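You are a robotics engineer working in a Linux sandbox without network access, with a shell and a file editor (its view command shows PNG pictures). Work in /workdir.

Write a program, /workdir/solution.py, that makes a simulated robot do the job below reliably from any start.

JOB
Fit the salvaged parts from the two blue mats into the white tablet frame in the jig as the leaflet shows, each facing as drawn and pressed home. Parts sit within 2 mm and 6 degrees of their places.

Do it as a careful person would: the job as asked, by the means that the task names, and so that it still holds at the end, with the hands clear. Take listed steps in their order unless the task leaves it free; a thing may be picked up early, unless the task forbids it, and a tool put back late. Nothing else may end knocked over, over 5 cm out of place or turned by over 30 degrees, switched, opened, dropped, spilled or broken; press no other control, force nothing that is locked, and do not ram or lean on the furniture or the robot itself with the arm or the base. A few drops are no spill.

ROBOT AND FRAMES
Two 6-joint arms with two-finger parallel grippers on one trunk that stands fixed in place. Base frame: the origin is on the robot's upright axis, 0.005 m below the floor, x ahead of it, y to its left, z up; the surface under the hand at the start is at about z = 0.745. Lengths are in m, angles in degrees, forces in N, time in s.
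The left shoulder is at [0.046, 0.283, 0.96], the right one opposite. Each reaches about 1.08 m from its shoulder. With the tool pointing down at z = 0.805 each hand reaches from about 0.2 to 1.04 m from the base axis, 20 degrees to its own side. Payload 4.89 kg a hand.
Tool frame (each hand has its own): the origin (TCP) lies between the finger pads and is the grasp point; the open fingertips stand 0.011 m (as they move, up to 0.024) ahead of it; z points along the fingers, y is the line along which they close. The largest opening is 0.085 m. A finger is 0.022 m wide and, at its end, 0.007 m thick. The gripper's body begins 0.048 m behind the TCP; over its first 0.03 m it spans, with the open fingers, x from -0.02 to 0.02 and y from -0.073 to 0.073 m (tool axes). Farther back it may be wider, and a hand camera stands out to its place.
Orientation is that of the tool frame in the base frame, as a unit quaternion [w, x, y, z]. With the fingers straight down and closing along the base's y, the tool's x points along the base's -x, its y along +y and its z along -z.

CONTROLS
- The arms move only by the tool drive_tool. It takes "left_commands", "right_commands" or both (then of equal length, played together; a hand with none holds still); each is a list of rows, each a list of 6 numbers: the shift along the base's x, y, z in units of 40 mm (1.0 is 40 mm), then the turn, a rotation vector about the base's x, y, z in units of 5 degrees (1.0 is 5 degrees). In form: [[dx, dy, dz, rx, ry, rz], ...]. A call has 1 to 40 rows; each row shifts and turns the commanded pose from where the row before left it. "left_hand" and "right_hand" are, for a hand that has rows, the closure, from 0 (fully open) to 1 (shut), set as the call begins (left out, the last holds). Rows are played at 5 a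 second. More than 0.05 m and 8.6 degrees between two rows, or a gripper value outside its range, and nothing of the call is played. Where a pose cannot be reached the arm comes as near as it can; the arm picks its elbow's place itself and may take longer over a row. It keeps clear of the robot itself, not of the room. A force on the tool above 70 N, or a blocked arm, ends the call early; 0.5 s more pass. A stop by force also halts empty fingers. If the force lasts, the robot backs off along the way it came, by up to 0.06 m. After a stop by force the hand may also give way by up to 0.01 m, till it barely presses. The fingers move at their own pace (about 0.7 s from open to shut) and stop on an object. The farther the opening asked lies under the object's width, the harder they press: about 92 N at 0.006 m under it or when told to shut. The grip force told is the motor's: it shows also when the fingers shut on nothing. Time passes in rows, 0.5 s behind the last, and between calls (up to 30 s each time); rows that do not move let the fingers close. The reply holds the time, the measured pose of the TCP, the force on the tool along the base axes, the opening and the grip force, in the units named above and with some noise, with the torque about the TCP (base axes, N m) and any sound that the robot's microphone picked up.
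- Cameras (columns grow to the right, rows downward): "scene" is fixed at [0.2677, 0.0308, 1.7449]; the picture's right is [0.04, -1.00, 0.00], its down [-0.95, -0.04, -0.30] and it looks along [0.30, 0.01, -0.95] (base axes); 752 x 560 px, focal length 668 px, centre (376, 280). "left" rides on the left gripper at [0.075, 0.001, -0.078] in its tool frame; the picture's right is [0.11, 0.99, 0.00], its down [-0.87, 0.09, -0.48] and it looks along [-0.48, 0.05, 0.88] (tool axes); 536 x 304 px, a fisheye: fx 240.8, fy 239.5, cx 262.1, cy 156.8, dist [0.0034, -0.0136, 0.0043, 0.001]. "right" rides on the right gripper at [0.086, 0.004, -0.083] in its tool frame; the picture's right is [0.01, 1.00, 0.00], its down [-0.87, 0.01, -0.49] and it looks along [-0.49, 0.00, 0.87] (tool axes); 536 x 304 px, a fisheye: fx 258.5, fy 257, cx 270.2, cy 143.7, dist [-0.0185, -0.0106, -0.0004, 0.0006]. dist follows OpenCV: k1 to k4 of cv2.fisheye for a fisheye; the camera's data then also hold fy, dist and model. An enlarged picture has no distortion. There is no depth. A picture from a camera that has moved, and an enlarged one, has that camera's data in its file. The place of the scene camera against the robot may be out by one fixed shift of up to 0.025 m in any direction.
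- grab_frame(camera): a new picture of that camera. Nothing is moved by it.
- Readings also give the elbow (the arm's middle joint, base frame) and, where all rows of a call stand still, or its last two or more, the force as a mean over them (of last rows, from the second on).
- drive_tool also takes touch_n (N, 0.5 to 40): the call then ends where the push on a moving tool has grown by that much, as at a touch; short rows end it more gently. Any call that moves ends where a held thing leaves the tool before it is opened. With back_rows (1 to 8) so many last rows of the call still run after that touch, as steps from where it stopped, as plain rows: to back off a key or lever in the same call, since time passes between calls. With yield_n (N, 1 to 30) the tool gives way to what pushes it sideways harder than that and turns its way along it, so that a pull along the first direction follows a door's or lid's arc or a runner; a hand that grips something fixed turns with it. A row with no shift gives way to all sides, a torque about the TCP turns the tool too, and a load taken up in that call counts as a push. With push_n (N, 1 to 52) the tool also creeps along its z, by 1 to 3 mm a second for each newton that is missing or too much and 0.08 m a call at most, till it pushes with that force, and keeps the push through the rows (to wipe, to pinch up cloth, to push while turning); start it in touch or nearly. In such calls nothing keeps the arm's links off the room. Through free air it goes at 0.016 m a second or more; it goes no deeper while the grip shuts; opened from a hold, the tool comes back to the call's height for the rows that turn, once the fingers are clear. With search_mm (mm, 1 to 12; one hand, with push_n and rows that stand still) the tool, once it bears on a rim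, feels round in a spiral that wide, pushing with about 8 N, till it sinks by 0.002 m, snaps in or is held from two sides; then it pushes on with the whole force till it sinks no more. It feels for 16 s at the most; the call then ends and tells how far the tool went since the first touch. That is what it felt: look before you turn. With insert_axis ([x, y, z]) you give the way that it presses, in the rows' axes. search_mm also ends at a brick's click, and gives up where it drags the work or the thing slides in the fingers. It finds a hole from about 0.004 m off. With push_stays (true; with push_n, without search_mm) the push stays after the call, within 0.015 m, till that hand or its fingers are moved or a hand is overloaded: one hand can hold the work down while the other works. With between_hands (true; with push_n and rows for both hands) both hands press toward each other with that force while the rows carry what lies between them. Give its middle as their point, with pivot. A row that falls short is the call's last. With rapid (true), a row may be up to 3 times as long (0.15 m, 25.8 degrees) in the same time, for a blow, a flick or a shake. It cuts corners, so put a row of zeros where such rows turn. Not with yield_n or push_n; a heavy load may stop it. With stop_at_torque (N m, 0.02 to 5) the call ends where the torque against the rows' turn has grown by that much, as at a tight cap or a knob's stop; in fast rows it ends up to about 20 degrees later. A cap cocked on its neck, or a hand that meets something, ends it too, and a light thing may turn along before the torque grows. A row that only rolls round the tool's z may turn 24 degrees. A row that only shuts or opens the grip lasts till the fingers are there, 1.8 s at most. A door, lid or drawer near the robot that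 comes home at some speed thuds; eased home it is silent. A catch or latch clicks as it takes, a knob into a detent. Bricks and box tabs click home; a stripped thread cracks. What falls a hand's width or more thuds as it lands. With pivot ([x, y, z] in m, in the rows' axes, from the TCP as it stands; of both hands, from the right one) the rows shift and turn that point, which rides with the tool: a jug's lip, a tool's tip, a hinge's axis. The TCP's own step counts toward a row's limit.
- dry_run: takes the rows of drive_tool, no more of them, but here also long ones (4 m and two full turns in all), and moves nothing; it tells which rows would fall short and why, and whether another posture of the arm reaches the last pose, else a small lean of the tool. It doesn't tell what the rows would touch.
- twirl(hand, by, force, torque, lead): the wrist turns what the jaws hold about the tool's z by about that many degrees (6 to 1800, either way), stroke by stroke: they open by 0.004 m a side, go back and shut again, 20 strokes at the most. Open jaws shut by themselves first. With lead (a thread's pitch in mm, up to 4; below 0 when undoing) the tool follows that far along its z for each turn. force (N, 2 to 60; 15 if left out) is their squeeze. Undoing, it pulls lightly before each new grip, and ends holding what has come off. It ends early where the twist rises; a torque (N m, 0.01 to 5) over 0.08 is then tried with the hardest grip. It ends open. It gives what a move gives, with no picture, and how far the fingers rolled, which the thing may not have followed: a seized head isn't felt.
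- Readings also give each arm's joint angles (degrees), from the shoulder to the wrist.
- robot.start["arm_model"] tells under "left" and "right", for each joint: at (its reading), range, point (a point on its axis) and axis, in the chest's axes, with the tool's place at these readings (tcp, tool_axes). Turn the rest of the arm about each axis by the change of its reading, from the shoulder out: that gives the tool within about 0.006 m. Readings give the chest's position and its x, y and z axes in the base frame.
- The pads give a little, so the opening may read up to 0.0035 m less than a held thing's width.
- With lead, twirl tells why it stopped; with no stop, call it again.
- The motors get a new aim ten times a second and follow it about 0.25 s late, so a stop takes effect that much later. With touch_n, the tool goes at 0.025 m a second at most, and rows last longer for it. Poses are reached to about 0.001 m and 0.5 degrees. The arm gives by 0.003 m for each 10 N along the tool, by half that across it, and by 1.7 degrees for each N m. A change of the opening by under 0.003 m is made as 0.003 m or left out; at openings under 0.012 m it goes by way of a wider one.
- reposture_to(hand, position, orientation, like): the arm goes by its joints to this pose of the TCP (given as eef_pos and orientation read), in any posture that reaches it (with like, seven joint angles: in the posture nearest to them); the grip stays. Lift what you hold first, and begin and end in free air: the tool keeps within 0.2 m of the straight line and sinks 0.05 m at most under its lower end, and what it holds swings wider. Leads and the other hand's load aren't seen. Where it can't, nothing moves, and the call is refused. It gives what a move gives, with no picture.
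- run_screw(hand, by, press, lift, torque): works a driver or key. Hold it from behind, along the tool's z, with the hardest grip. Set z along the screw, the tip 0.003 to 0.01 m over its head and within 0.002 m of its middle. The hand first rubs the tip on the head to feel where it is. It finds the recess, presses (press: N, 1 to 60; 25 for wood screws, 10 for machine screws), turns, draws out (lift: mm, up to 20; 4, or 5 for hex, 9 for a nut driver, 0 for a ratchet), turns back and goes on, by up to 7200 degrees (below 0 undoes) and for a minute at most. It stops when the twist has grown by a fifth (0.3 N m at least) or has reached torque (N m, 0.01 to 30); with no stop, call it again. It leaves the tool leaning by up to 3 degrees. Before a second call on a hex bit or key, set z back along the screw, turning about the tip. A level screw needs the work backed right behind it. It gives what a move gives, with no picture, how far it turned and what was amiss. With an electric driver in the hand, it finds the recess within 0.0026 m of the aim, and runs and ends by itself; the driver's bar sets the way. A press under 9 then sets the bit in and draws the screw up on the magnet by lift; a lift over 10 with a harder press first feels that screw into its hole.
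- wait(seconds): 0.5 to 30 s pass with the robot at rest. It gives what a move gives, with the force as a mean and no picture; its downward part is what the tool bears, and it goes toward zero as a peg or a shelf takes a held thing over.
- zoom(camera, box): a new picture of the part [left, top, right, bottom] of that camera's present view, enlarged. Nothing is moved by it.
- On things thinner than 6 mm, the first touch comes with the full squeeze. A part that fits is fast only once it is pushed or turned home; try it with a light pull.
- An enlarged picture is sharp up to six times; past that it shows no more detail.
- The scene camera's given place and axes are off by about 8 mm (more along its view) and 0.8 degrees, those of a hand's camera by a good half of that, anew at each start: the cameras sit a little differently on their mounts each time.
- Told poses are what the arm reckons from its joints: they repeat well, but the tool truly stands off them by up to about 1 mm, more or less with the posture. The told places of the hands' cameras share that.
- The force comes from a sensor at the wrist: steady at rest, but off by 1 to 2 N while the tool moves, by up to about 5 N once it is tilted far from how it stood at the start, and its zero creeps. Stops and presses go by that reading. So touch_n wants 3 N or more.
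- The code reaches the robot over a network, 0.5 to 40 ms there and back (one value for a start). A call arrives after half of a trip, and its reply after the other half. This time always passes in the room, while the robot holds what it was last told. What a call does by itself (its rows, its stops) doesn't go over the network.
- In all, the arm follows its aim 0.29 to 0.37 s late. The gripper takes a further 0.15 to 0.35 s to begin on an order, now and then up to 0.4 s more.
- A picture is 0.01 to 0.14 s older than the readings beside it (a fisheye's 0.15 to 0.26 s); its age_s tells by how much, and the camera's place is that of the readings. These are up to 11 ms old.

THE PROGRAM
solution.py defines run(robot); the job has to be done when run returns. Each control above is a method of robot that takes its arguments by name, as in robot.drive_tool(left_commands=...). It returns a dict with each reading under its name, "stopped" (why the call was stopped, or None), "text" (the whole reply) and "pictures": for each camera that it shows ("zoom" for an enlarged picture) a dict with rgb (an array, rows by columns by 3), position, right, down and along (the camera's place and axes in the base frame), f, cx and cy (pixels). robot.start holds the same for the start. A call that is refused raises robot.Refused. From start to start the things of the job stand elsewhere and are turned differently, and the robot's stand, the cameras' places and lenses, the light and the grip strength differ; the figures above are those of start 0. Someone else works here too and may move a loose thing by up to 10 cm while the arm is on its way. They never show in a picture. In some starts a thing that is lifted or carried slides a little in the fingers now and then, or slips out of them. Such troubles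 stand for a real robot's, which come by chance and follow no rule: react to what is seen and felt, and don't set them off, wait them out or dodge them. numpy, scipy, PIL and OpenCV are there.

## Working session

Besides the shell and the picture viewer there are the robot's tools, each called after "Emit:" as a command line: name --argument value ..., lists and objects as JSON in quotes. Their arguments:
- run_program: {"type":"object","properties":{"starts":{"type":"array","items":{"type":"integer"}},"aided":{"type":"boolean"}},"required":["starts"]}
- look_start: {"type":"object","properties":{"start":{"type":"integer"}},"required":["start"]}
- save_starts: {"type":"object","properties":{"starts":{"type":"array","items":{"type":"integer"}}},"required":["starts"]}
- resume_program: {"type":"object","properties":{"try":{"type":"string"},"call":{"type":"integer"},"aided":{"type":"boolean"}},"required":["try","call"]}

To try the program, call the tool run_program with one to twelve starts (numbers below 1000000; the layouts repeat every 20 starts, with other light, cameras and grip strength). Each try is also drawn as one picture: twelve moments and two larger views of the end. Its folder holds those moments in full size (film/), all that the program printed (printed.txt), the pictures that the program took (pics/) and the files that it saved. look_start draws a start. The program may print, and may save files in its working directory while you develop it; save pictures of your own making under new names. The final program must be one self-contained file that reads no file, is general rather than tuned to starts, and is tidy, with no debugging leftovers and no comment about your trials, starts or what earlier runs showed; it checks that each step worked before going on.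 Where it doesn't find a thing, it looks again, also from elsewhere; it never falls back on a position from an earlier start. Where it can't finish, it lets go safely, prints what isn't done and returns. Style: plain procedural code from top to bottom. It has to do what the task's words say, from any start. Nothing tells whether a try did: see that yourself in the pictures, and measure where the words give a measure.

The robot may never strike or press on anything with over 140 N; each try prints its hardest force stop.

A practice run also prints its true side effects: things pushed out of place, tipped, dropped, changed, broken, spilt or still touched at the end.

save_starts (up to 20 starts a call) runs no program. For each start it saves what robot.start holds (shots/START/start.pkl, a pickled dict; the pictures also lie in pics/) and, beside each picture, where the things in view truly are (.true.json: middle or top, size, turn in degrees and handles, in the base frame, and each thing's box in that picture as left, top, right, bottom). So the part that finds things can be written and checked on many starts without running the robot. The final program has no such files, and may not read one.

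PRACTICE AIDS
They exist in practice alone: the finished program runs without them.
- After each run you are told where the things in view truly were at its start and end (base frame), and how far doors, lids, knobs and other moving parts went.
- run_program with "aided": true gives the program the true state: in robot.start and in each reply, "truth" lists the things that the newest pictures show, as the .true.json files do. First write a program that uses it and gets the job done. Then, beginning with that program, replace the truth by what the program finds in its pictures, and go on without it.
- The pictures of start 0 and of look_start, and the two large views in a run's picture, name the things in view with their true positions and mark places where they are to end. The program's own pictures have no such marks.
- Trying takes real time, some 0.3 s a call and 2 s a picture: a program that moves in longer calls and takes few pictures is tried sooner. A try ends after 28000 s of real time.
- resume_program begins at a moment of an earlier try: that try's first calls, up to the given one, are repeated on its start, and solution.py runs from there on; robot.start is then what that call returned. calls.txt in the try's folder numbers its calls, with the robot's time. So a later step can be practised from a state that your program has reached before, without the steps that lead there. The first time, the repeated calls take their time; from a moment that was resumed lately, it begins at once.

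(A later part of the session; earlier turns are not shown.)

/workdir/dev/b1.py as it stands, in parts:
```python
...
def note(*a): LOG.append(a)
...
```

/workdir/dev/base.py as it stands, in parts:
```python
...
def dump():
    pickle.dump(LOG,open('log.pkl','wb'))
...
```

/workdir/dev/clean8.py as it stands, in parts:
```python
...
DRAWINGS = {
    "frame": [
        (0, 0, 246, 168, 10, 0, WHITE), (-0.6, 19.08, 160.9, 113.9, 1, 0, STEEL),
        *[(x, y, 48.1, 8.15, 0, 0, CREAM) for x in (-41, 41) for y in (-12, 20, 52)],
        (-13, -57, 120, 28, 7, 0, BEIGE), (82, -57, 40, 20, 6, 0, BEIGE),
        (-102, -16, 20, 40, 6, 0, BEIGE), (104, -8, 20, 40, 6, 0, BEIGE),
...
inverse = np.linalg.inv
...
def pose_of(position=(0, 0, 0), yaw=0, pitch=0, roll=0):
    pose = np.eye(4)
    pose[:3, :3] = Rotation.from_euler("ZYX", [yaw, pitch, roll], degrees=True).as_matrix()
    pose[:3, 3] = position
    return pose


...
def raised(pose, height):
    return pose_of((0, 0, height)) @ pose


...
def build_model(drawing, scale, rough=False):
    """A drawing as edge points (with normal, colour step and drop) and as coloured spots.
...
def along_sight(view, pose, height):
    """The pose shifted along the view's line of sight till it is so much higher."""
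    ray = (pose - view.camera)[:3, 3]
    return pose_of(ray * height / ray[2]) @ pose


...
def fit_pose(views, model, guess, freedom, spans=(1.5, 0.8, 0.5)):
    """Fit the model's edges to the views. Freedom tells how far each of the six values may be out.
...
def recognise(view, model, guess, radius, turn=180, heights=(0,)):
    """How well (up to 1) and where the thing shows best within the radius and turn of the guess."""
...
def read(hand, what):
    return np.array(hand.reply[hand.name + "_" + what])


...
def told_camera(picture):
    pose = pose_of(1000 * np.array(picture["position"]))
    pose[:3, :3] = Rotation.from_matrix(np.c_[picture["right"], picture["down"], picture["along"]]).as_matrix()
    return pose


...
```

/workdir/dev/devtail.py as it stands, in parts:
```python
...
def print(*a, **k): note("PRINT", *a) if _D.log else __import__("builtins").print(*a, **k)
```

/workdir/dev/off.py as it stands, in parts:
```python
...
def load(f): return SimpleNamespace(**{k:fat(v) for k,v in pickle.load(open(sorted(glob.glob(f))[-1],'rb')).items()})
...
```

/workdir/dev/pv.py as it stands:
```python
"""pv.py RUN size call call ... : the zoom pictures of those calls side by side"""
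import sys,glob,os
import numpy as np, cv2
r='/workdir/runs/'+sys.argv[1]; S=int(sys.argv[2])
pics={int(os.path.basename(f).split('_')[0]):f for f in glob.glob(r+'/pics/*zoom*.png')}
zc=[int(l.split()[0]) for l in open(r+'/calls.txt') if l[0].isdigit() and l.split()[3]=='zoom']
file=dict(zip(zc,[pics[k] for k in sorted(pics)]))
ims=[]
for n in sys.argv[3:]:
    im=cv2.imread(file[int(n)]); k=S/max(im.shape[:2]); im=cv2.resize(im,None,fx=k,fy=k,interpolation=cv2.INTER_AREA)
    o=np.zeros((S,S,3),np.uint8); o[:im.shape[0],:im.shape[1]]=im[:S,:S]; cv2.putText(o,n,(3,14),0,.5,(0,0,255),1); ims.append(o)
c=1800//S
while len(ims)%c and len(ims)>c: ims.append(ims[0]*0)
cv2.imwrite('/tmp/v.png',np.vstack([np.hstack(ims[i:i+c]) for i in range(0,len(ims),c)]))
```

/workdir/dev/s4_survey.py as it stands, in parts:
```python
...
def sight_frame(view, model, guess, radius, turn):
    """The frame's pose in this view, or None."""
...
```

View /tmp/v.png

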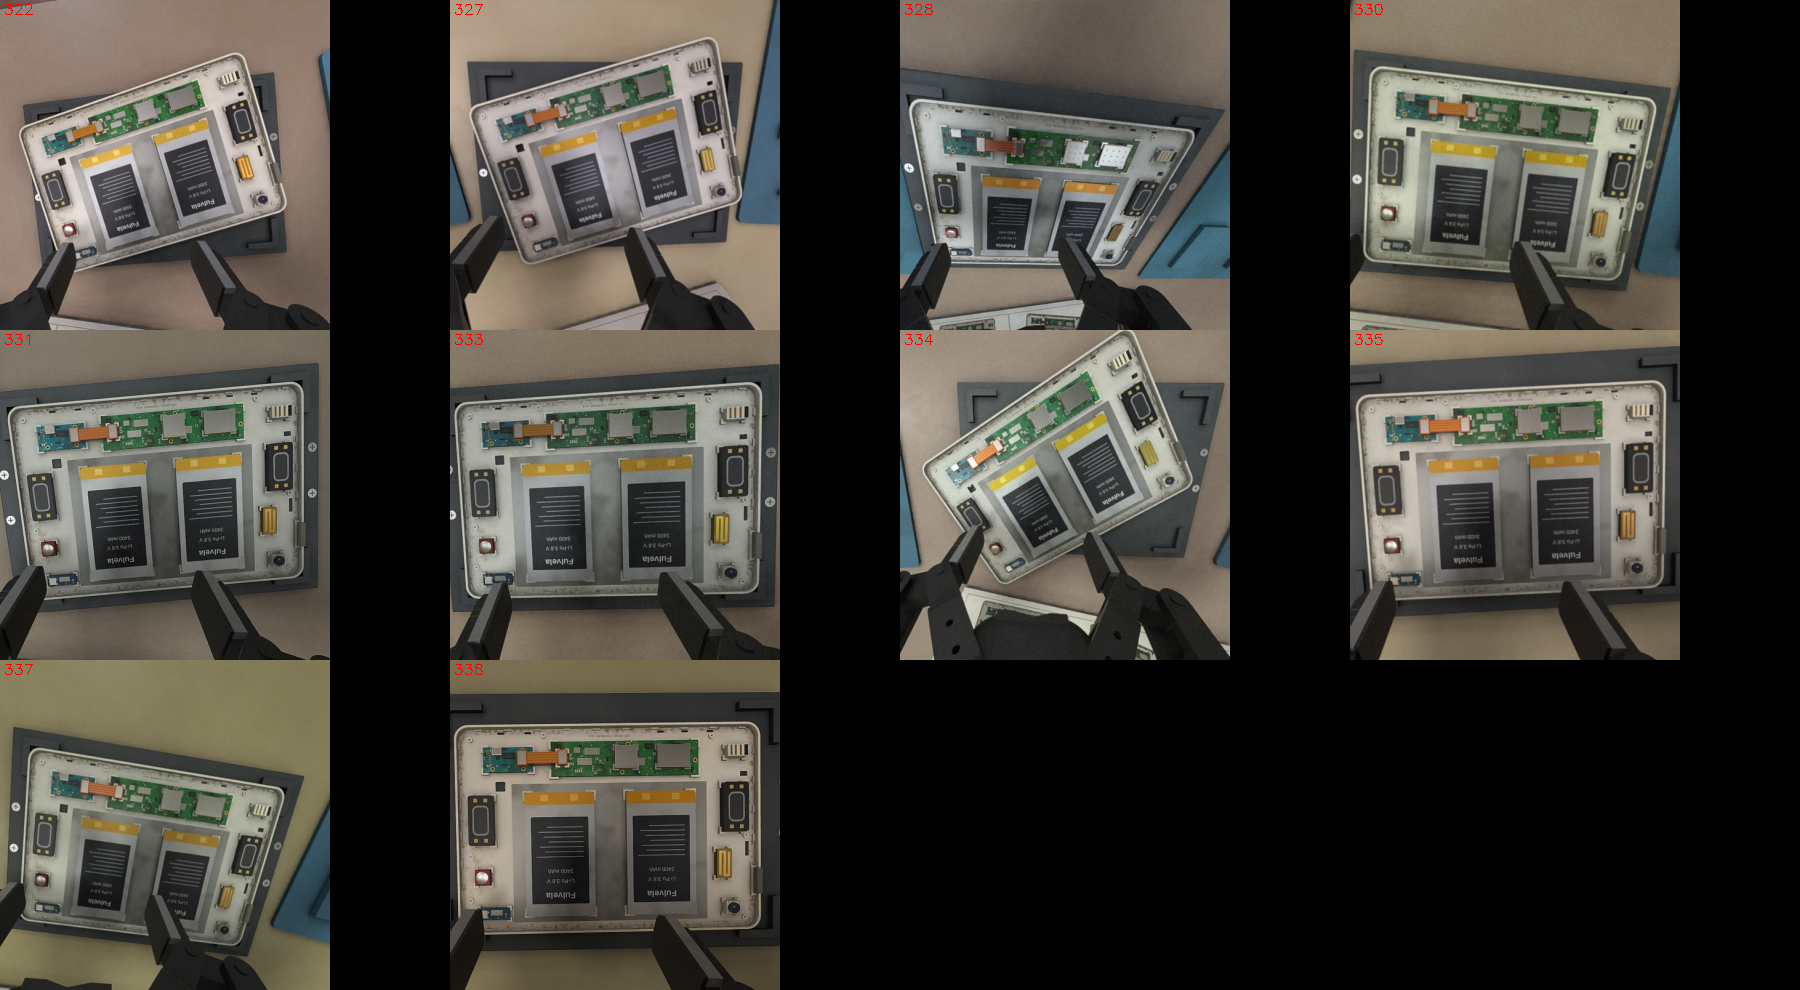

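View /workdir/runs/042_start334/film.png

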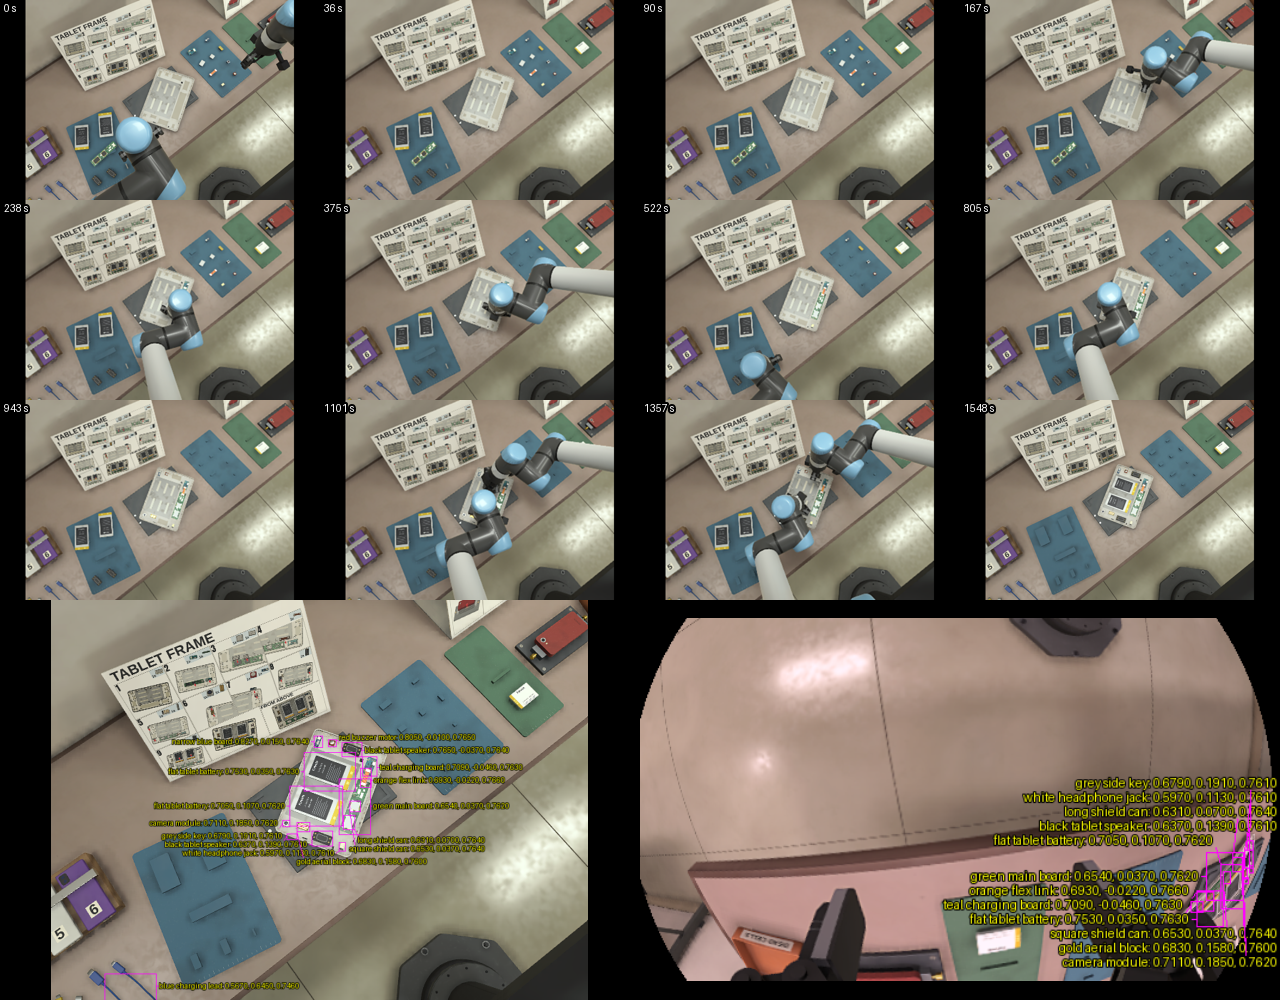

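```bash
cd /workdir/runs/042_start334; head -5 calls.txt | cut -c1-200; python3 - <<'E'
L=[l.split() for l in open('calls.txt') if l[0].isdigit()]
run=[];out=[]
for l in L:
    if l[3]=='zoom': run.append(l[0])
    else:
        if len(run)>2: out.append('%s(%d)@%s'%(run[0],len(run),l[1]))
        run=[]
print(out)
E
```

```text
1 2.9 s drive_tool
2 5.3 s drive_tool
3 5.3 s grab_frame
4 7.4 s zoom
5 9.5 s drive_tool
['44(4)@80.7', '50(4)@90.4', '63(4)@140.7', '258(4)@453.7', '493(4)@856.6', '663(6)@1153.5', '678(6)@1170.0']
```

```bash
cd /workdir/dev; awk '$1>=440 && $1<=700 && $4=="zoom" {printf "%s ",$1}' ../runs/042_start334/calls.txt; python3 pv.py 042_start334 300 $(awk '$1>=615 && $1<=700 && $4=="zoom" {printf "%s ",$1}' ../runs/042_start334/calls.txt | cut -d' ' -f1-24)
```

```text
441 442 463 464 466 468 480 482 483 490 491 493 494 495 496 498 500 512 514 515 522 523 544 545 547 549 561 563 564 571 572 602 603 605 606 608 609 641 642 644 645 647 649 651 653 661 663 664 665 666 667 668 676 678 679 680 681 682 683 686 687 689 691 693 
```

View /tmp/v.png

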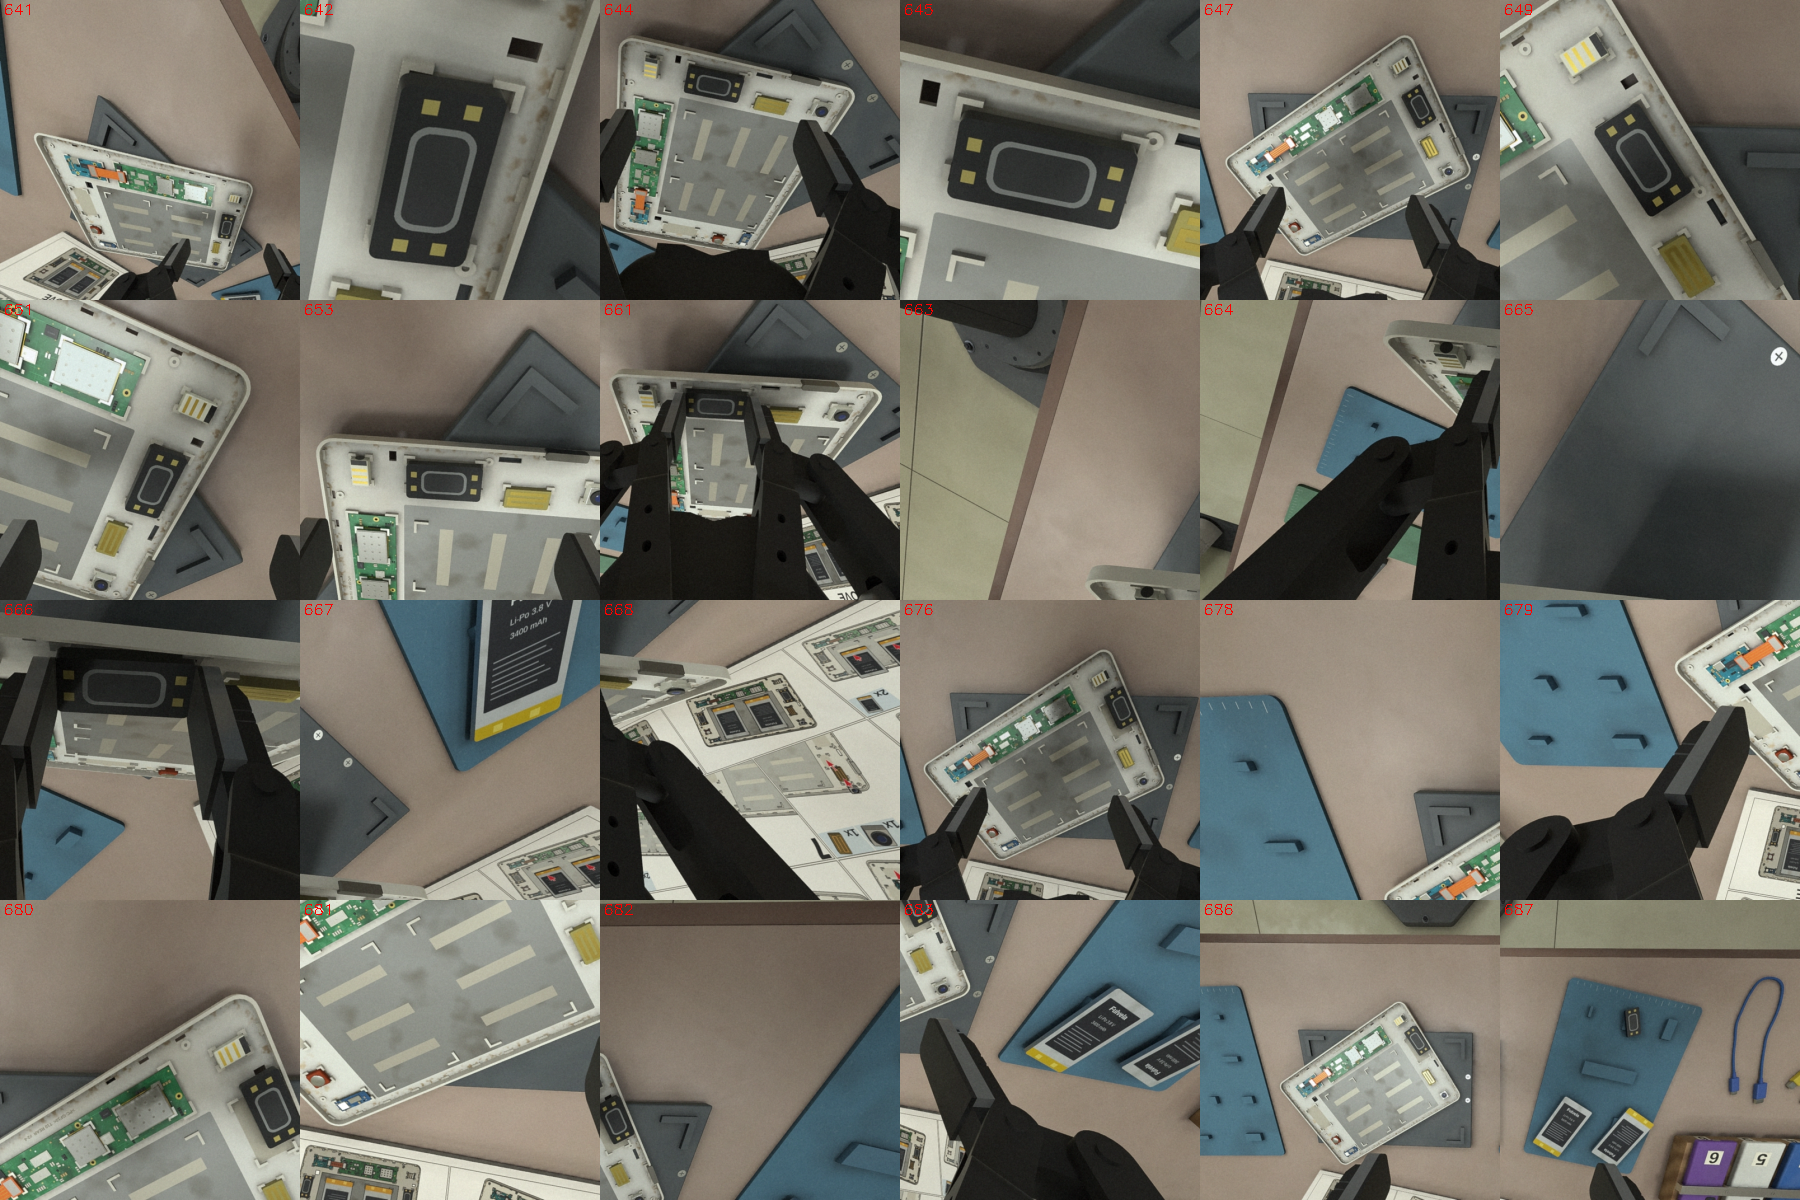

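```bash
cd /workdir/dev; python3 pv.py 042_start334 450 563 564 572 603 606 609 642 645; awk '$1>=560 && $1<=662 {printf "%s:%s%s ",$1,$2,substr($4,1,1)}' ../runs/042_start334/calls.txt; sed -n '566,570p' ../runs/042_start334/calls.txt
```

```text
560:972.9d 561:972.9z 562:974.4d 563:974.4z 564:974.5z 565:975.8d 566:978.0d 567:979.0d 568:980.7d 569:981.9d 570:984.5d 571:984.6z 572:984.6z 573:987.5d 574:991.9d 575:993.4d 576:996.8d 577:998.2d 578:999.6d 579:1001.1d 580:1002.5d 581:1003.9d 582:1005.4d 583:1006.6d 584:1007.5d 585:1010.4d 586:1011.8d 587:1013.2d 588:1014.7d 589:1016.1d 590:1017.5d 591:1019.0d 592:1020.4d 593:1021.9d 594:1023.3d 595:1024.7d 596:1026.4d 597:1030.7d 598:1032.3d 599:1035.5d 600:1040.0d 601:1042.3d 602:1042.3z 603:1042.4z 604:1046.0d 605:1046.0z 606:1046.0z 607:1048.7d 608:1048.7z 609:1048.7z 610:1051.6d 611:1056.2d 612:1057.7d 613:1060.8d 614:1062.3d 615:1063.7d 616:1065.1d 617:1066.6d 618:1068.0d 619:1069.5d 620:1070.7d 621:1071.5d 622:1074.3d 623:1077.7d 624:1081.1d 625:1082.6d 626:1084.0d 627:1085.4d 628:1086.9d 629:1088.3d 630:1089.8d 631:1091.2d 632:1092.6d 633:1094.1d 634:1095.5d 635:1097.1d 636:1101.4d 637:1103.1d 638:1106.3d 639:1110.7d 640:1112.2d 641:1112.2z 642:1112.3z 643:1115.9d 644:1115.9z 645:1116.0z 646:1118.4d 647:1118.4z 648:1120.1d 649:1120.1z 650:1122.8d 651:1122.8z 652:1127.5d 653:1127.5z 654:1137.1d 655:1137.9d 656:1141.8d 657:1143.0d 658:1145.2d 659:1146.1d 660:1147.3d 661:1147.3z 662:1149.2d 566 978.0 s drive_tool
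567 979.0 s drive_tool
568 980.7 s drive_tool
569 981.9 s drive_tool
570 984.5 s drive_tool
```

View /tmp/v.png

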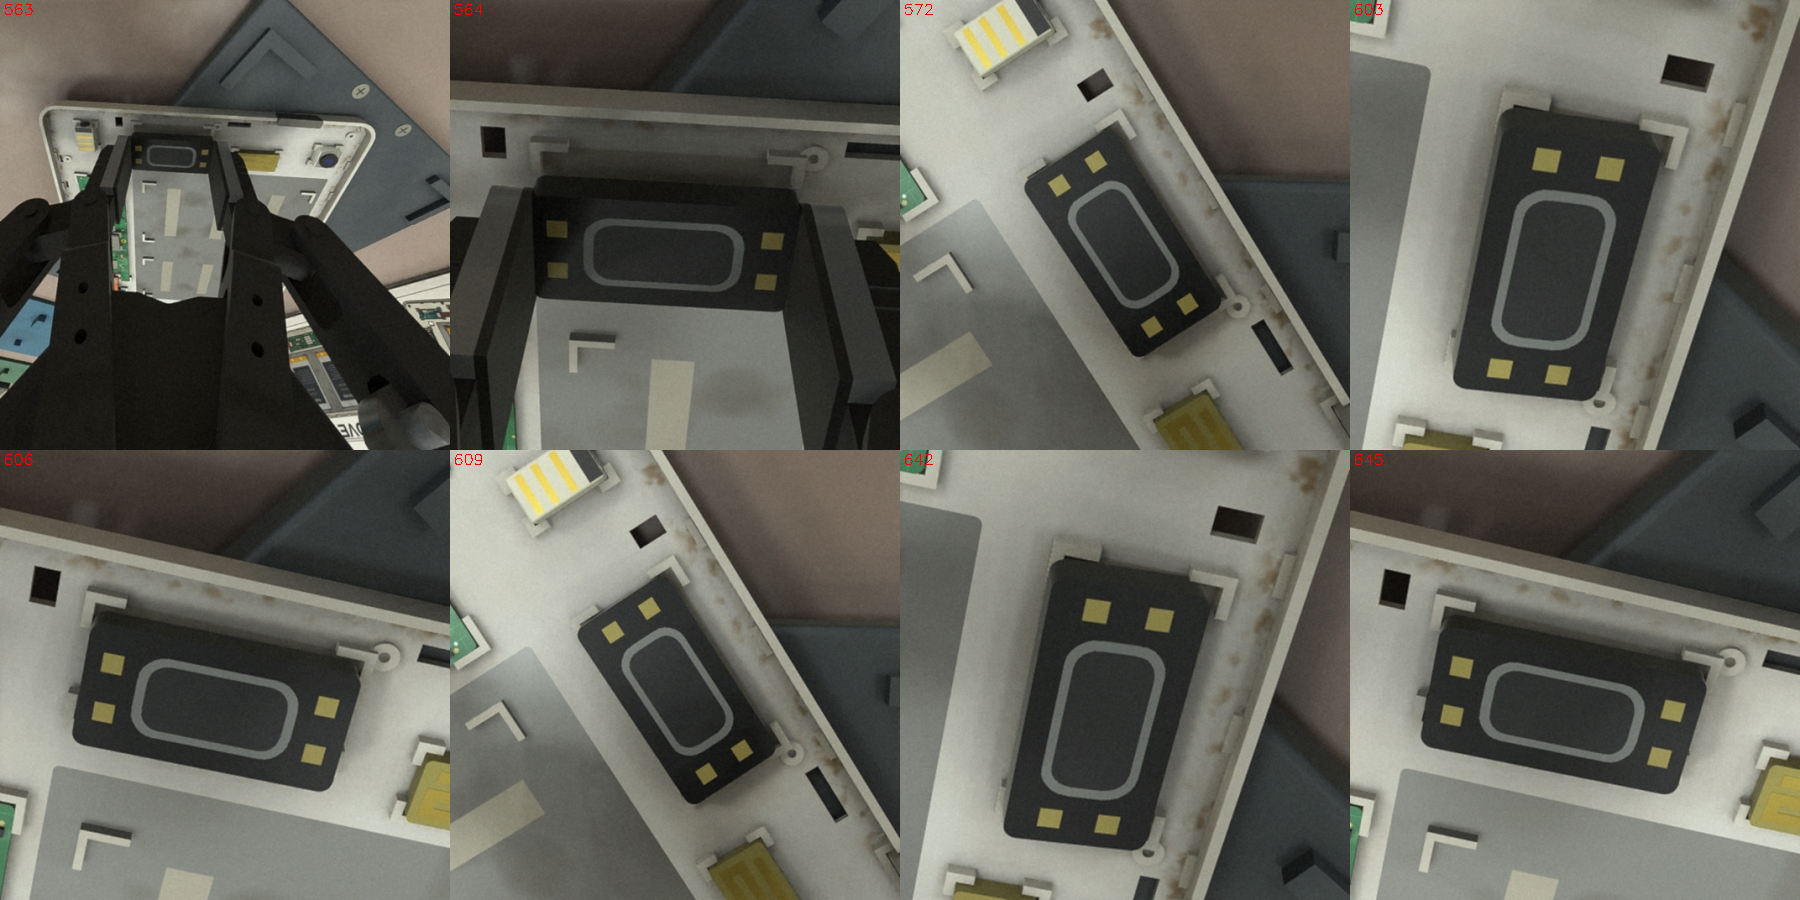

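```bash
cd /workdir/dev; cat > a.py <<'E'
import glob,re,collections,numpy as np
rows=[]
for f in sorted(glob.glob('/workdir/runs/0[34]*/log.txt')+glob.glob('/workdir/runs/029*/log.txt')):
    name=None;cur=None;land=None
    for l in open(f):
        w=l.split()
        if len(w)<3 or not w[0].isdigit(): continue
        P=lambda:[float(x) for x in re.findall(r'<([^>]*)>',l)[0].replace('|','').split()]
        k=w[2]
        if k=='=====': name=w[3];cur=None;land=None;n=0;hand=[x for x in w if x in('left','right')][:1]
        elif k=='landed': land=P()
        elif k=='released' and land is not None:
            cur=dict(run=f.split('/')[3],call=w[0],name=name,land=land,rel=P(),n=n,ok=False,top=None,flat=None,hand=hand);n+=1;rows.append(cur)
        elif cur:
            if k=='top': cur['top']=float(w[3])
            if k=='.' and 'heard' in l and 'snap' in l: cur['ok']=True; land=None
            if k=='flat':
                cur['flat']=max(float(x) for x in re.findall(r'\[([^\]]*)\]',l)[0].split()); cur['ok']=cur['flat']<0.9
                if cur['ok']: land=None
for nm in dict.fromkeys(r['name'] for r in rows):
    R=[r for r in rows if r['name']==nm and r['n']==0]; A=np.array([r['rel'] for r in R if r['ok']]); T=[r['top'] for r in R if r['ok'] and r['top'] is not None]
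    if len(A) and T: print(nm,len(R),'fail',sum(not r['ok'] for r in R),'mean',A[:,:2].mean(0).round(2),'sd',A[:,:2].std(0).round(2),'top',np.percentile(T,[5,50,95]).round(1))
for r in rows:
    if not r['ok'] or r['n']: print(r['run'],r['call'],r['name'],r['n'],r['ok'],'land',r['land'][:3],'rel',r['rel'][:2],r['rel'][3],'top',r['top'],'flat',r['flat'])
import pickle; pickle.dump(rows,open('/tmp/rows.pkl','wb'))
E
python3 a.py
```

```text
charging 34 fail 1 mean [-0.01 -0.08] sd [0.18 0.27] top [0.  1.1 1.7]
main 35 fail 2 mean [-0.1  0.1] sd [0.17 0.21] top [-0.9  0.2  0.8]
square 34 fail 1 mean [0.01 0.05] sd [0.26 0.27] top [0.2 1.2 1.9]
long 33 fail 3 mean [-0.14 -0.1 ] sd [0.24 0.28] top [0.  1.3 1.9]
flex 34 fail 2 mean [-0.12  0.03] sd [0.26 0.26] top [-0.2  0.9  1.5]
headphone 44 fail 19 mean [ 0.02 -0.06] sd [0.22 0.25] top [0.9 1.5 3.1]
side 33 fail 24 mean [-0.11 -0.12] sd [0.23 0.15] top [-5.  -0.3  0.1]
camera 54 fail 29 mean [-0.1  -0.07] sd [0.23 0.32] top [-1.1  1.1  1.6]
aerial 31 fail 0 mean [-0.01 -0.02] sd [0.27 0.24] top [-0.6  1.1  1.6]
buzzer 32 fail 2 mean [ 0.02 -0.04] sd [0.27 0.19] top [-0.7  1.   1.9]
narrow 32 fail 1 mean [-0.07 -0.03] sd [0.23 0.21] top [-1.8  1.1  2.7]
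speaker 62 fail 2 mean [ 0.02 -0.07] sd [0.22 0.26] top [0.1 1.2 3.2]
battery 63 fail 1 mean [-0.01 -0.12] sd [0.2  0.14] top [-0.2  0.3  0.9]
030_start228 321 side 0 False land [-0.32, -0.31, -0.13] rel [0.34, -0.46] 0.04 top None flat None
031_start227 91 charging 0 False land [-0.09, 1.6, 1.68] rel [4.04, -0.28] 2.35 top None flat None
031_start227 304 flex 0 False land [0.78, 0.48, 2.82] rel [-0.12, -11.0] -26.88 top None flat None
031_start227 497 side 0 False land [-0.43, 0.3, -1.99] rel [0.0, 0.07] 0.14 top None flat None
031_start230 328 side 0 False land [-0.17, 0.07, -0.03] rel [0.12, -0.31] 0.04 top None flat None
031_start231 397 side 0 False land [-0.17, 0.24, 0.12] rel [0.19, -0.04] -0.92 top 0.035 flat None
031_start231 415 side 1 False land [-0.17, 0.24, 0.12] rel [0.3, -0.09] -0.05 top -0.105 flat None
031_start233 315 side 0 False land [0.14, 0.25, 0.23] rel [-0.0, -0.03] 0.47 top None flat None
031_start237 283 headphone 0 False land [0.4, -0.63, 0.19] rel [-0.0, -0.1] -0.21 top None flat None
031_start237 316 side 0 False land [-0.1, 0.21, 0.73] rel [-0.62, -0.08] -0.49 top None flat None
031_start238 324 side 0 False land [0.33, -0.17, 0.77] rel [0.17, -0.26] 0.03 top None flat None
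031_start238 740 battery 0 False land [-0.37, 1.21, 2.46] rel [-0.27, 1.49] 0.18 top None flat None
031_start239 126 main 0 False land [-0.66, 1.11, 0.79] rel [-1.21, -2.81] 2.63 top None flat None
031_start239 432 headphone 0 False land [0.63, -0.05, 0.34] rel [0.19, -0.03] -0.38 top 0.147 flat None
031_start239 450 headphone 1 False land [0.63, -0.05, 0.34] rel [-0.05, -0.24] -0.08 top -3.668 flat None
031_start239 502 headphone 0 False land [-0.12, 0.95, -2.29] rel [-0.12, 0.12] -0.4 top -4.265 flat None
031_start239 520 headphone 1 False land [-0.12, 0.95, -2.29] rel [-0.18, -0.36] -0.28 top -5.355 flat None
031_start239 566 headphone 0 False land [-0.21, -0.29, -1.98] rel [-0.14, 0.03] -0.53 top -4.932 flat None
031_start239 584 headphone 1 True land [-0.21, -0.29, -1.98] rel [-0.23, -0.5] -0.66 top -4.087 flat None
031_start239 623 side 0 False land [0.19, 0.16, 0.67] rel [-0.0, -0.3] -0.37 top None flat None
032_start242 295 headphone 0 False land [0.13, 0.17, 1.49] rel [0.22, 0.11] -0.04 top 1.959 flat None
032_start242 313 headphone 1 False land [0.13, 0.17, 1.49] rel [0.05, 0.79] -1.87 top 2.484 flat None
032_start242 358 headphone 0 False land [1.02, 0.2, 0.68] rel [0.01, 0.13] -0.47 top 0.557 flat None
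032_start242 376 headphone 1 False land [1.02, 0.2, 0.68] rel [0.13, -1.38] -2.01 top None flat None
032_start242 405 headphone 0 False land [0.59, -0.08, 0.3] rel [0.06, 0.26] -0.16 top -3.479 flat None
032_start242 423 headphone 1 False land [0.59, -0.08, 0.3] rel [-0.38, -0.09] -2.04 top -4.599 flat None
032_start242 475 headphone 0 False land [0.37, -1.21, -1.83] rel [-0.24, 0.2] -0.01 top -4.421 flat None
032_start242 493 headphone 1 False land [0.37, -1.21, -1.83] rel [-0.05, 0.11] -0.81 top -3.783 flat None
032_start242 539 headphone 0 False land [-0.12, -0.39, -1.82] rel [-0.03, -0.07] -0.34 top -3.929 flat None
032_start242 557 headphone 1 False land [-0.12, -0.39, -1.82] rel [-0.07, -0.22] 0.81 top -5.922 flat None
032_start242 603 headphone 0 False land [0.0, -0.26, -2.26] rel [0.17, -0.11] -0.41 top -4.44 flat None
032_start242 621 headphone 1 False land [0.0, -0.26, -2.26] rel [0.04, -0.26] 0.25 top -5.034 flat None
032_start242 667 headphone 0 False land [-0.88, -0.36, -3.66] rel [-0.39, 11.06] -2.88 top None flat None
032_start242 696 headphone 0 False land [-0.16, 0.63, -1.82] rel [0.18, 0.29] 0.52 top -5.604 flat None
032_start242 714 headphone 1 False land [-0.16, 0.63, -1.82] rel [0.01, 0.32] -0.01 top -5.16 flat None
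032_start242 785 headphone 0 False land [0.01, 0.35, 2.23] rel [0.02, -0.64] 0.44 top 2.338 flat None
032_start242 803 headphone 1 False land [0.01, 0.35, 2.23] rel [-0.09, -0.16] 0.25 top 2.733 flat None
032_start242 928 camera 0 False land [-0.92, -0.64, -2.96] rel [-0.12, -3.1] -1.21 top None flat None
032_start247 341 side 0 False land [0.33, 0.47, 0.39] rel [0.16, -0.14] -0.08 top None flat None
032_start247 373 camera 0 False land [-0.25, 0.72, -2.84] rel [0.09, -0.3] 0.2 top None flat None
032_start249 325 side 0 False land [0.18, -0.28, 0.68] rel [0.27, -0.07] -0.11 top None flat None
032_start249 457 buzzer 0 False land [-0.22, -0.36, -2.75] rel [3.27, -0.39] 2.89 top None flat None
032_start252 395 camera 0 False land [0.35, 0.34, 1.76] rel [0.05, -0.42] -0.05 top 1.406 flat None
032_start252 413 camera 1 False land [0.35, 0.34, 1.76] rel [0.01, -0.06] -2.68 top 1.581 flat None
032_start252 458 camera 0 False land [-0.16, 0.51, 0.89] rel [0.46, -0.41] -0.02 top 1.44 flat None
032_start252 476 camera 1 False land [-0.16, 0.51, 0.89] rel [0.1, -0.37] -1.6 top 1.517 flat None
032_start252 522 camera 0 False land [0.45, 0.34, 0.76] rel [0.19, -0.08] -0.01 top 1.514 flat None
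032_start252 540 camera 1 False land [0.45, 0.34, 0.76] rel [-0.05, -0.13] -0.14 top 1.37 flat None
032_start252 586 camera 0 False land [0.39, -0.18, 0.96] rel [0.23, -0.06] 0.01 top 1.486 flat None
032_start252 604 camera 1 False land [0.39, -0.18, 0.96] rel [-0.06, -0.17] -1.46 top 1.514 flat None
032_start252 650 camera 0 False land [0.38, 0.82, 1.15] rel [0.35, 0.23] 0.16 top 1.284 flat None
032_start252 668 camera 1 False land [0.38, 0.82, 1.15] rel [-0.02, -0.07] -1.17 top 0.622 flat None
032_start252 761 camera 0 False land [0.43, 0.17, 0.37] rel [-0.02, 0.01] -1.43 top 0.32 flat None
032_start252 779 camera 1 False land [0.43, 0.17, 0.37] rel [0.33, -0.54] -0.85 top 0.435 flat None
032_start252 825 camera 0 False land [0.26, 0.61, -0.15] rel [0.14, 0.18] -0.33 top 0.302 flat None
032_start252 843 camera 1 False land [0.26, 0.61, -0.15] rel [0.09, -0.12] -2.19 top 0.184 flat None
032_start252 889 camera 0 False land [-0.4, 0.24, 0.03] rel [0.01, -0.21] -0.34 top 0.042 flat None
032_start252 907 camera 1 False land [-0.4, 0.24, 0.03] rel [0.04, -0.07] -3.04 top 0.556 flat None
032_start252 953 camera 0 False land [0.58, 0.34, 0.42] rel [0.68, -0.27] -1.6 top 0.489 flat None
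032_start252 971 camera 1 False land [0.58, 0.34, 0.42] rel [-0.02, -0.06] -4.02 top 0.565 flat None
032_start252 1017 camera 0 False land [0.29, 0.17, -0.43] rel [-0.02, -0.21] 0.07 top 0.462 flat None
032_start252 1035 camera 1 False land [0.29, 0.17, -0.43] rel [-0.21, 0.24] -0.1 top 0.134 flat None
032_start252 1081 camera 0 False land [0.64, 0.5, -0.59] rel [0.67, -0.1] -0.13 top 0.513 flat None
032_start252 1099 camera 1 False land [0.64, 0.5, -0.59] rel [-0.02, -0.11] -0.04 top 0.443 flat None
032_start252 1145 camera 0 False land [0.2, 0.55, -0.2] rel [0.1, -0.12] -0.11 top 0.395 flat None
032_start252 1163 camera 1 False land [0.2, 0.55, -0.2] rel [0.09, -0.0] -0.24 top 0.128 flat None
032_start252 1209 camera 0 False land [0.58, 1.32, -0.26] rel [0.06, -0.42] -0.03 top -0.083 flat None
032_start252 1227 camera 1 False land [0.58, 1.32, -0.26] rel [0.11, -0.08] -1.86 top 0.106 flat None
032_start252 1273 camera 0 False land [0.52, -0.23, -0.93] rel [0.42, -0.41] 0.55 top 0.438 flat None
032_start252 1291 camera 1 False land [0.52, -0.23, -0.93] rel [0.04, -0.03] -1.42 top 0.053 flat None
032_start252 1337 camera 0 False land [0.48, 0.55, -1.74] rel [0.08, -0.15] 0.06 top 0.223 flat None
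032_start252 1355 camera 1 False land [0.48, 0.55, -1.74] rel [0.04, -0.06] -0.27 top -0.433 flat None
032_start252 1399 camera 0 False land [0.43, 0.35, -0.44] rel [0.08, -0.13] -0.32 top 0.066 flat None
032_start252 1417 camera 1 False land [0.43, 0.35, -0.44] rel [0.0, -0.12] -1.65 top 0.073 flat None
032_start252 1461 camera 0 False land [0.62, -0.09, -0.13] rel [0.19, -0.06] -0.28 top -0.326 flat None
032_start252 1479 camera 1 False land [0.62, -0.09, -0.13] rel [-0.1, -0.38] -0.4 top 0.497 flat None
032_start252 1523 camera 0 False land [0.51, -0.25, 0.05] rel [0.37, -0.15] -0.22 top 0.547 flat None
032_start252 1541 camera 1 False land [0.51, -0.25, 0.05] rel [0.03, 0.06] -1.38 top -3.276 flat None
032_start252 1585 camera 0 False land [-0.3, 0.33, -0.49] rel [0.43, -0.01] -0.24 top 0.377 flat None
032_start252 1603 camera 1 False land [-0.3, 0.33, -0.49] rel [-0.03, -0.07] -2.04 top 0.115 flat None
032_start252 1647 camera 0 False land [0.64, 0.59, -0.17] rel [0.09, -0.09] 0.15 top 0.106 flat None
032_start252 1665 camera 1 False land [0.64, 0.59, -0.17] rel [0.34, -0.39] -0.32 top 0.297 flat None
032_start252 1709 camera 0 False land [0.46, 0.39, -2.22] rel [0.16, -0.34] 1.08 top 0.174 flat None
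032_start252 1727 camera 1 False land [0.46, 0.39, -2.22] rel [-0.0, -0.06] 0.92 top -1.43 flat None
032_start252 1771 camera 0 False land [0.34, 0.1, -1.72] rel [0.45, -0.22] 0.28 top -0.708 flat None
032_start252 1789 camera 1 False land [0.34, 0.1, -1.72] rel [0.02, -0.38] -1.59 top -2.887 flat None
032_start254 407 side 0 False land [0.07, -0.06, -1.22] rel [-0.22, -0.34] -0.26 top None flat None
032_start259 130 main 0 False land [-0.1, 0.04, 0.87] rel [4.84, 3.56] 6.45 top None flat None
032_start259 312 headphone 0 False land [-0.16, -0.09, -3.06] rel [0.07, 0.25] 0.54 top -4.535 flat None
032_start259 330 headphone 1 False land [-0.16, -0.09, -3.06] rel [-0.13, -0.06] -1.74 top -4.311 flat None
032_start259 376 headphone 0 False land [0.17, -0.59, -2.5] rel [-0.05, 0.04] -0.1 top -5.163 flat None
032_start259 394 headphone 1 True land [0.17, -0.59, -2.5] rel [-0.29, -0.13] 1.5 top -5.105 flat None
032_start259 440 side 0 False land [0.03, 0.13, 3.23] rel [-0.01, -0.01] -0.02 top None flat None
032_start259 471 camera 0 False land [-0.24, 0.18, 0.56] rel [-0.21, -0.28] 0.54 top None flat None
032_start262 285 headphone 0 False land [-0.03, -0.23, 0.51] rel [0.06, 0.17] 0.16 top 1.212 flat None
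032_start262 303 headphone 1 True land [-0.03, -0.23, 0.51] rel [0.17, 0.08] 1.93 top 2.204 flat None
032_start262 340 side 0 False land [0.43, -0.01, 0.03] rel [-0.07, 0.15] 0.2 top None flat None
032_start262 371 camera 0 False land [0.72, -0.45, -0.64] rel [-0.04, 0.08] -1.31 top None flat None
032_start267 378 headphone 0 False land [-0.17, -0.4, 0.93] rel [0.33, -0.11] 0.07 top 1.288 flat None
032_start267 402 headphone 1 True land [-0.17, -0.4, 0.93] rel [-0.18, 0.21] -2.6 top 0.259 flat None
032_start267 448 side 0 False land [0.06, -0.17, 0.22] rel [-0.04, -0.23] -0.23 top None flat None
032_start279 277 flex 0 False land [-0.79, -0.22, 1.88] rel [-0.19, -0.1] -28.71 top None flat None
032_start279 574 speaker 0 False land [-0.93, -0.41, 0.53] rel [-0.33, -0.43] -0.98 top 0.699 flat 1.06
032_start279 598 speaker 1 True land [-0.93, -0.41, 0.53] rel [-0.26, -0.51] -0.28 top 0.275 flat -0.04
034_start239 199 long 0 False land [-0.18, -0.19, -0.89] rel [-0.02, 3.15] -5.05 top None flat None
034_start239 241 long 0 False land [-0.27, -0.5, 0.39] rel [0.53, 0.17] -0.02 top -3.488 flat None
034_start239 250 long 1 True land [-0.27, -0.5, 0.39] rel [-0.33, -0.12] -1.1 top 2.075 flat None
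034_start239 411 side 0 False land [-0.31, 0.29, 0.27] rel [-0.06, 0.05] 0.03 top None flat None
034_start239 546 buzzer 0 False land [-0.94, 0.49, 0.77] rel [-0.22, -0.16] 0.13 top None flat None
034_start239 578 narrow 0 False land [-0.35, -0.24, -0.32] rel [-0.34, -2.66] 0.09 top None flat None
034_start242 295 headphone 0 False land [0.06, -0.02, 1.16] rel [0.45, -0.24] -0.5 top 1.438 flat None
034_start242 307 headphone 1 True land [0.06, -0.02, 1.16] rel [-0.04, -0.3] -0.59 top 1.783 flat None
034_start242 360 side 0 False land [0.14, 0.56, -0.73] rel [-0.02, -0.17] -0.32 top None flat None
034_start242 666 speaker 0 False land [-0.1, 0.85, 0.97] rel [0.06, 0.54] -0.22 top 3.031 flat 1.07
034_start242 705 speaker 1 True land [-0.1, 0.85, 0.97] rel [0.03, 0.28] -0.06 top 2.739 flat -0.23
034_start252 346 side 0 False land [-0.14, 0.31, -0.65] rel [0.04, -0.35] 0.07 top None flat None
034_start252 377 camera 0 False land [-0.03, -0.33, 1.15] rel [0.45, -0.4] -0.09 top 0.812 flat None
034_start252 388 camera 1 True land [-0.03, -0.33, 1.15] rel [0.35, -0.45] 0.2 top 1.208 flat None
034_start282 272 headphone 0 False land [-0.06, -0.41, 1.55] rel [-0.15, 0.23] -0.78 top 1.421 flat None
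034_start282 284 headphone 1 True land [-0.06, -0.41, 1.55] rel [0.16, -0.37] -0.59 top 1.56 flat None
034_start282 342 side 0 False land [0.81, 0.26, -0.83] rel [0.04, -0.06] 0.02 top None flat None
034_start287 180 square 0 False land [0.73, 0.07, 0.9] rel [-2.98, -0.32] -0.11 top None flat None
034_start287 395 side 0 False land [-0.43, -0.36, -1.19] rel [-0.1, -0.51] 0.02 top None flat None
034_start287 425 camera 0 False land [-0.3, 0.54, -1.54] rel [0.06, -0.05] -0.02 top -5.383 flat None
034_start287 433 camera 1 True land [-0.3, 0.54, -1.54] rel [-0.09, -0.1] 0.59 top 0.675 flat None
034_start294 325 side 0 False land [-0.23, 0.15, -0.62] rel [-0.13, 0.1] 0.31 top None flat None
034_start299 203 long 0 False land [-1.01, -0.35, -0.36] rel [-0.19, 0.66] 0.58 top -3.335 flat None
034_start299 211 long 1 True land [-1.01, -0.35, -0.36] rel [-0.13, 0.0] 0.06 top 2.823 flat None
034_start299 375 side 0 False land [-0.72, 0.16, 0.49] rel [0.02, -0.23] -0.15 top None flat None
036_start301 311 side 0 False land [-0.41, 0.22, 0.18] rel [0.12, -0.1] -0.1 top None flat None
036_start304 405 side 0 False land [0.65, 0.94, 3.27] rel [0.02, -0.0] 0.17 top None flat None
041_start305 621 side 0 False land [0.86, -0.48, 3.15] rel [0.14, -0.04] 0.11 top None flat None
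041_start305 675 camera 0 False land [-0.46, 0.27, -0.21] rel [0.04, -0.13] -0.04 top None flat None
```

```bash
cd /workdir/dev; cat > a.py <<'E'
exec(open('/workdir/dev/off.py').read())
import json
from PIL import Image
rows=pickle.load(open('/tmp/rows.pkl','rb'))
A=sorted((max(map(abs,r['rel'][:2])),r['name'],r['ok'],r['top']) for r in rows if r['n']==0 and r['top'] is not None and '252' not in r['run'])
print(len(A),[(a,n[:4],int(o),round(t,1)) for a,n,o,t in A if a>0.58])
r='/workdir/runs/042_start334'
pics={int(os.path.basename(f).split('_')[0]):f for f in glob.glob(r+'/pics/*zoom*.png')}
zc=[int(l.split()[0]) for l in open(r+'/calls.txt') if l[0].isdigit() and l.split()[3]=='zoom']
file=dict(zip(zc,[pics[k] for k in sorted(pics)]))
def V(n):
    f=file[n]; j=json.load(open(f[:-4]+'.json')); j['rgb']=np.array(Image.open(f).convert('RGB'))
    im=cv2.GaussianBlur(np.float32(j['rgb']),(0,0),.6); im*=200/np.percentile(im,90)
    return SimpleNamespace(lens=j,camera=told_camera(j),image=im,blockers=[])
sc=1.055; M=build_model(DRAWINGS['frame'],sc); S=build_model(DRAWINGS['speaker'],sc)
for a,b in ((571,572),(608,609)):
    v=V(a); fr=sight_frame(v,M,pose_of((712,60,760),-58),40,15); fr,sh=fit_pose([v],M,fr,(3,3,3,1,1,1),(2,1.2,.8))
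    seat=raised(fr@pose_of(np.array((-102,-16,0))*sc),1); w=V(b); q,p=recognise(w,S,seat,10,10,(0,-4,4))
    note(sh,q,inverse(seat)@p,inverse(seat)@along_sight(w,p,(seat-p)[2,3]))
E
python3 a.py
```

```text
437 [(0.59, 'came', 1, 0.3), (0.61, 'buzz', 1, 0.3), (0.61, 'long', 1, 1.4), (0.61, 'spea', 1, 1.0), (0.62, 'aeri', 1, 0.7), (0.62, 'long', 1, 1.6), (0.63, 'flex', 1, 1.3), (0.63, 'narr', 1, -4.6), (0.64, 'came', 1, -5.4), (0.64, 'head', 0, 2.3), (0.66, 'long', 0, -3.3), (0.68, 'flex', 1, 1.0), (0.72, 'squa', 1, 1.5), (0.73, 'squa', 1, 1.4), (0.75, 'batt', 1, 1.0), (0.76, 'char', 1, 1.7), (0.82, 'long', 1, 1.6), (0.9, 'spea', 1, 0.7), (0.95, 'spea', 1, 1.7)]
0 0 0.604 0.933 <0.88 -0.01 1.01 | 0.73 -1.22 -0.29> <0.99 0.15 -0.01 | 0.73 -1.22 -0.29>
0 0 0.611 0.950 <0.86 0.04 0.59 | 0.82 -1.30 -0.44> <0.92 0.13 -0.01 | 0.82 -1.30 -0.44>
```

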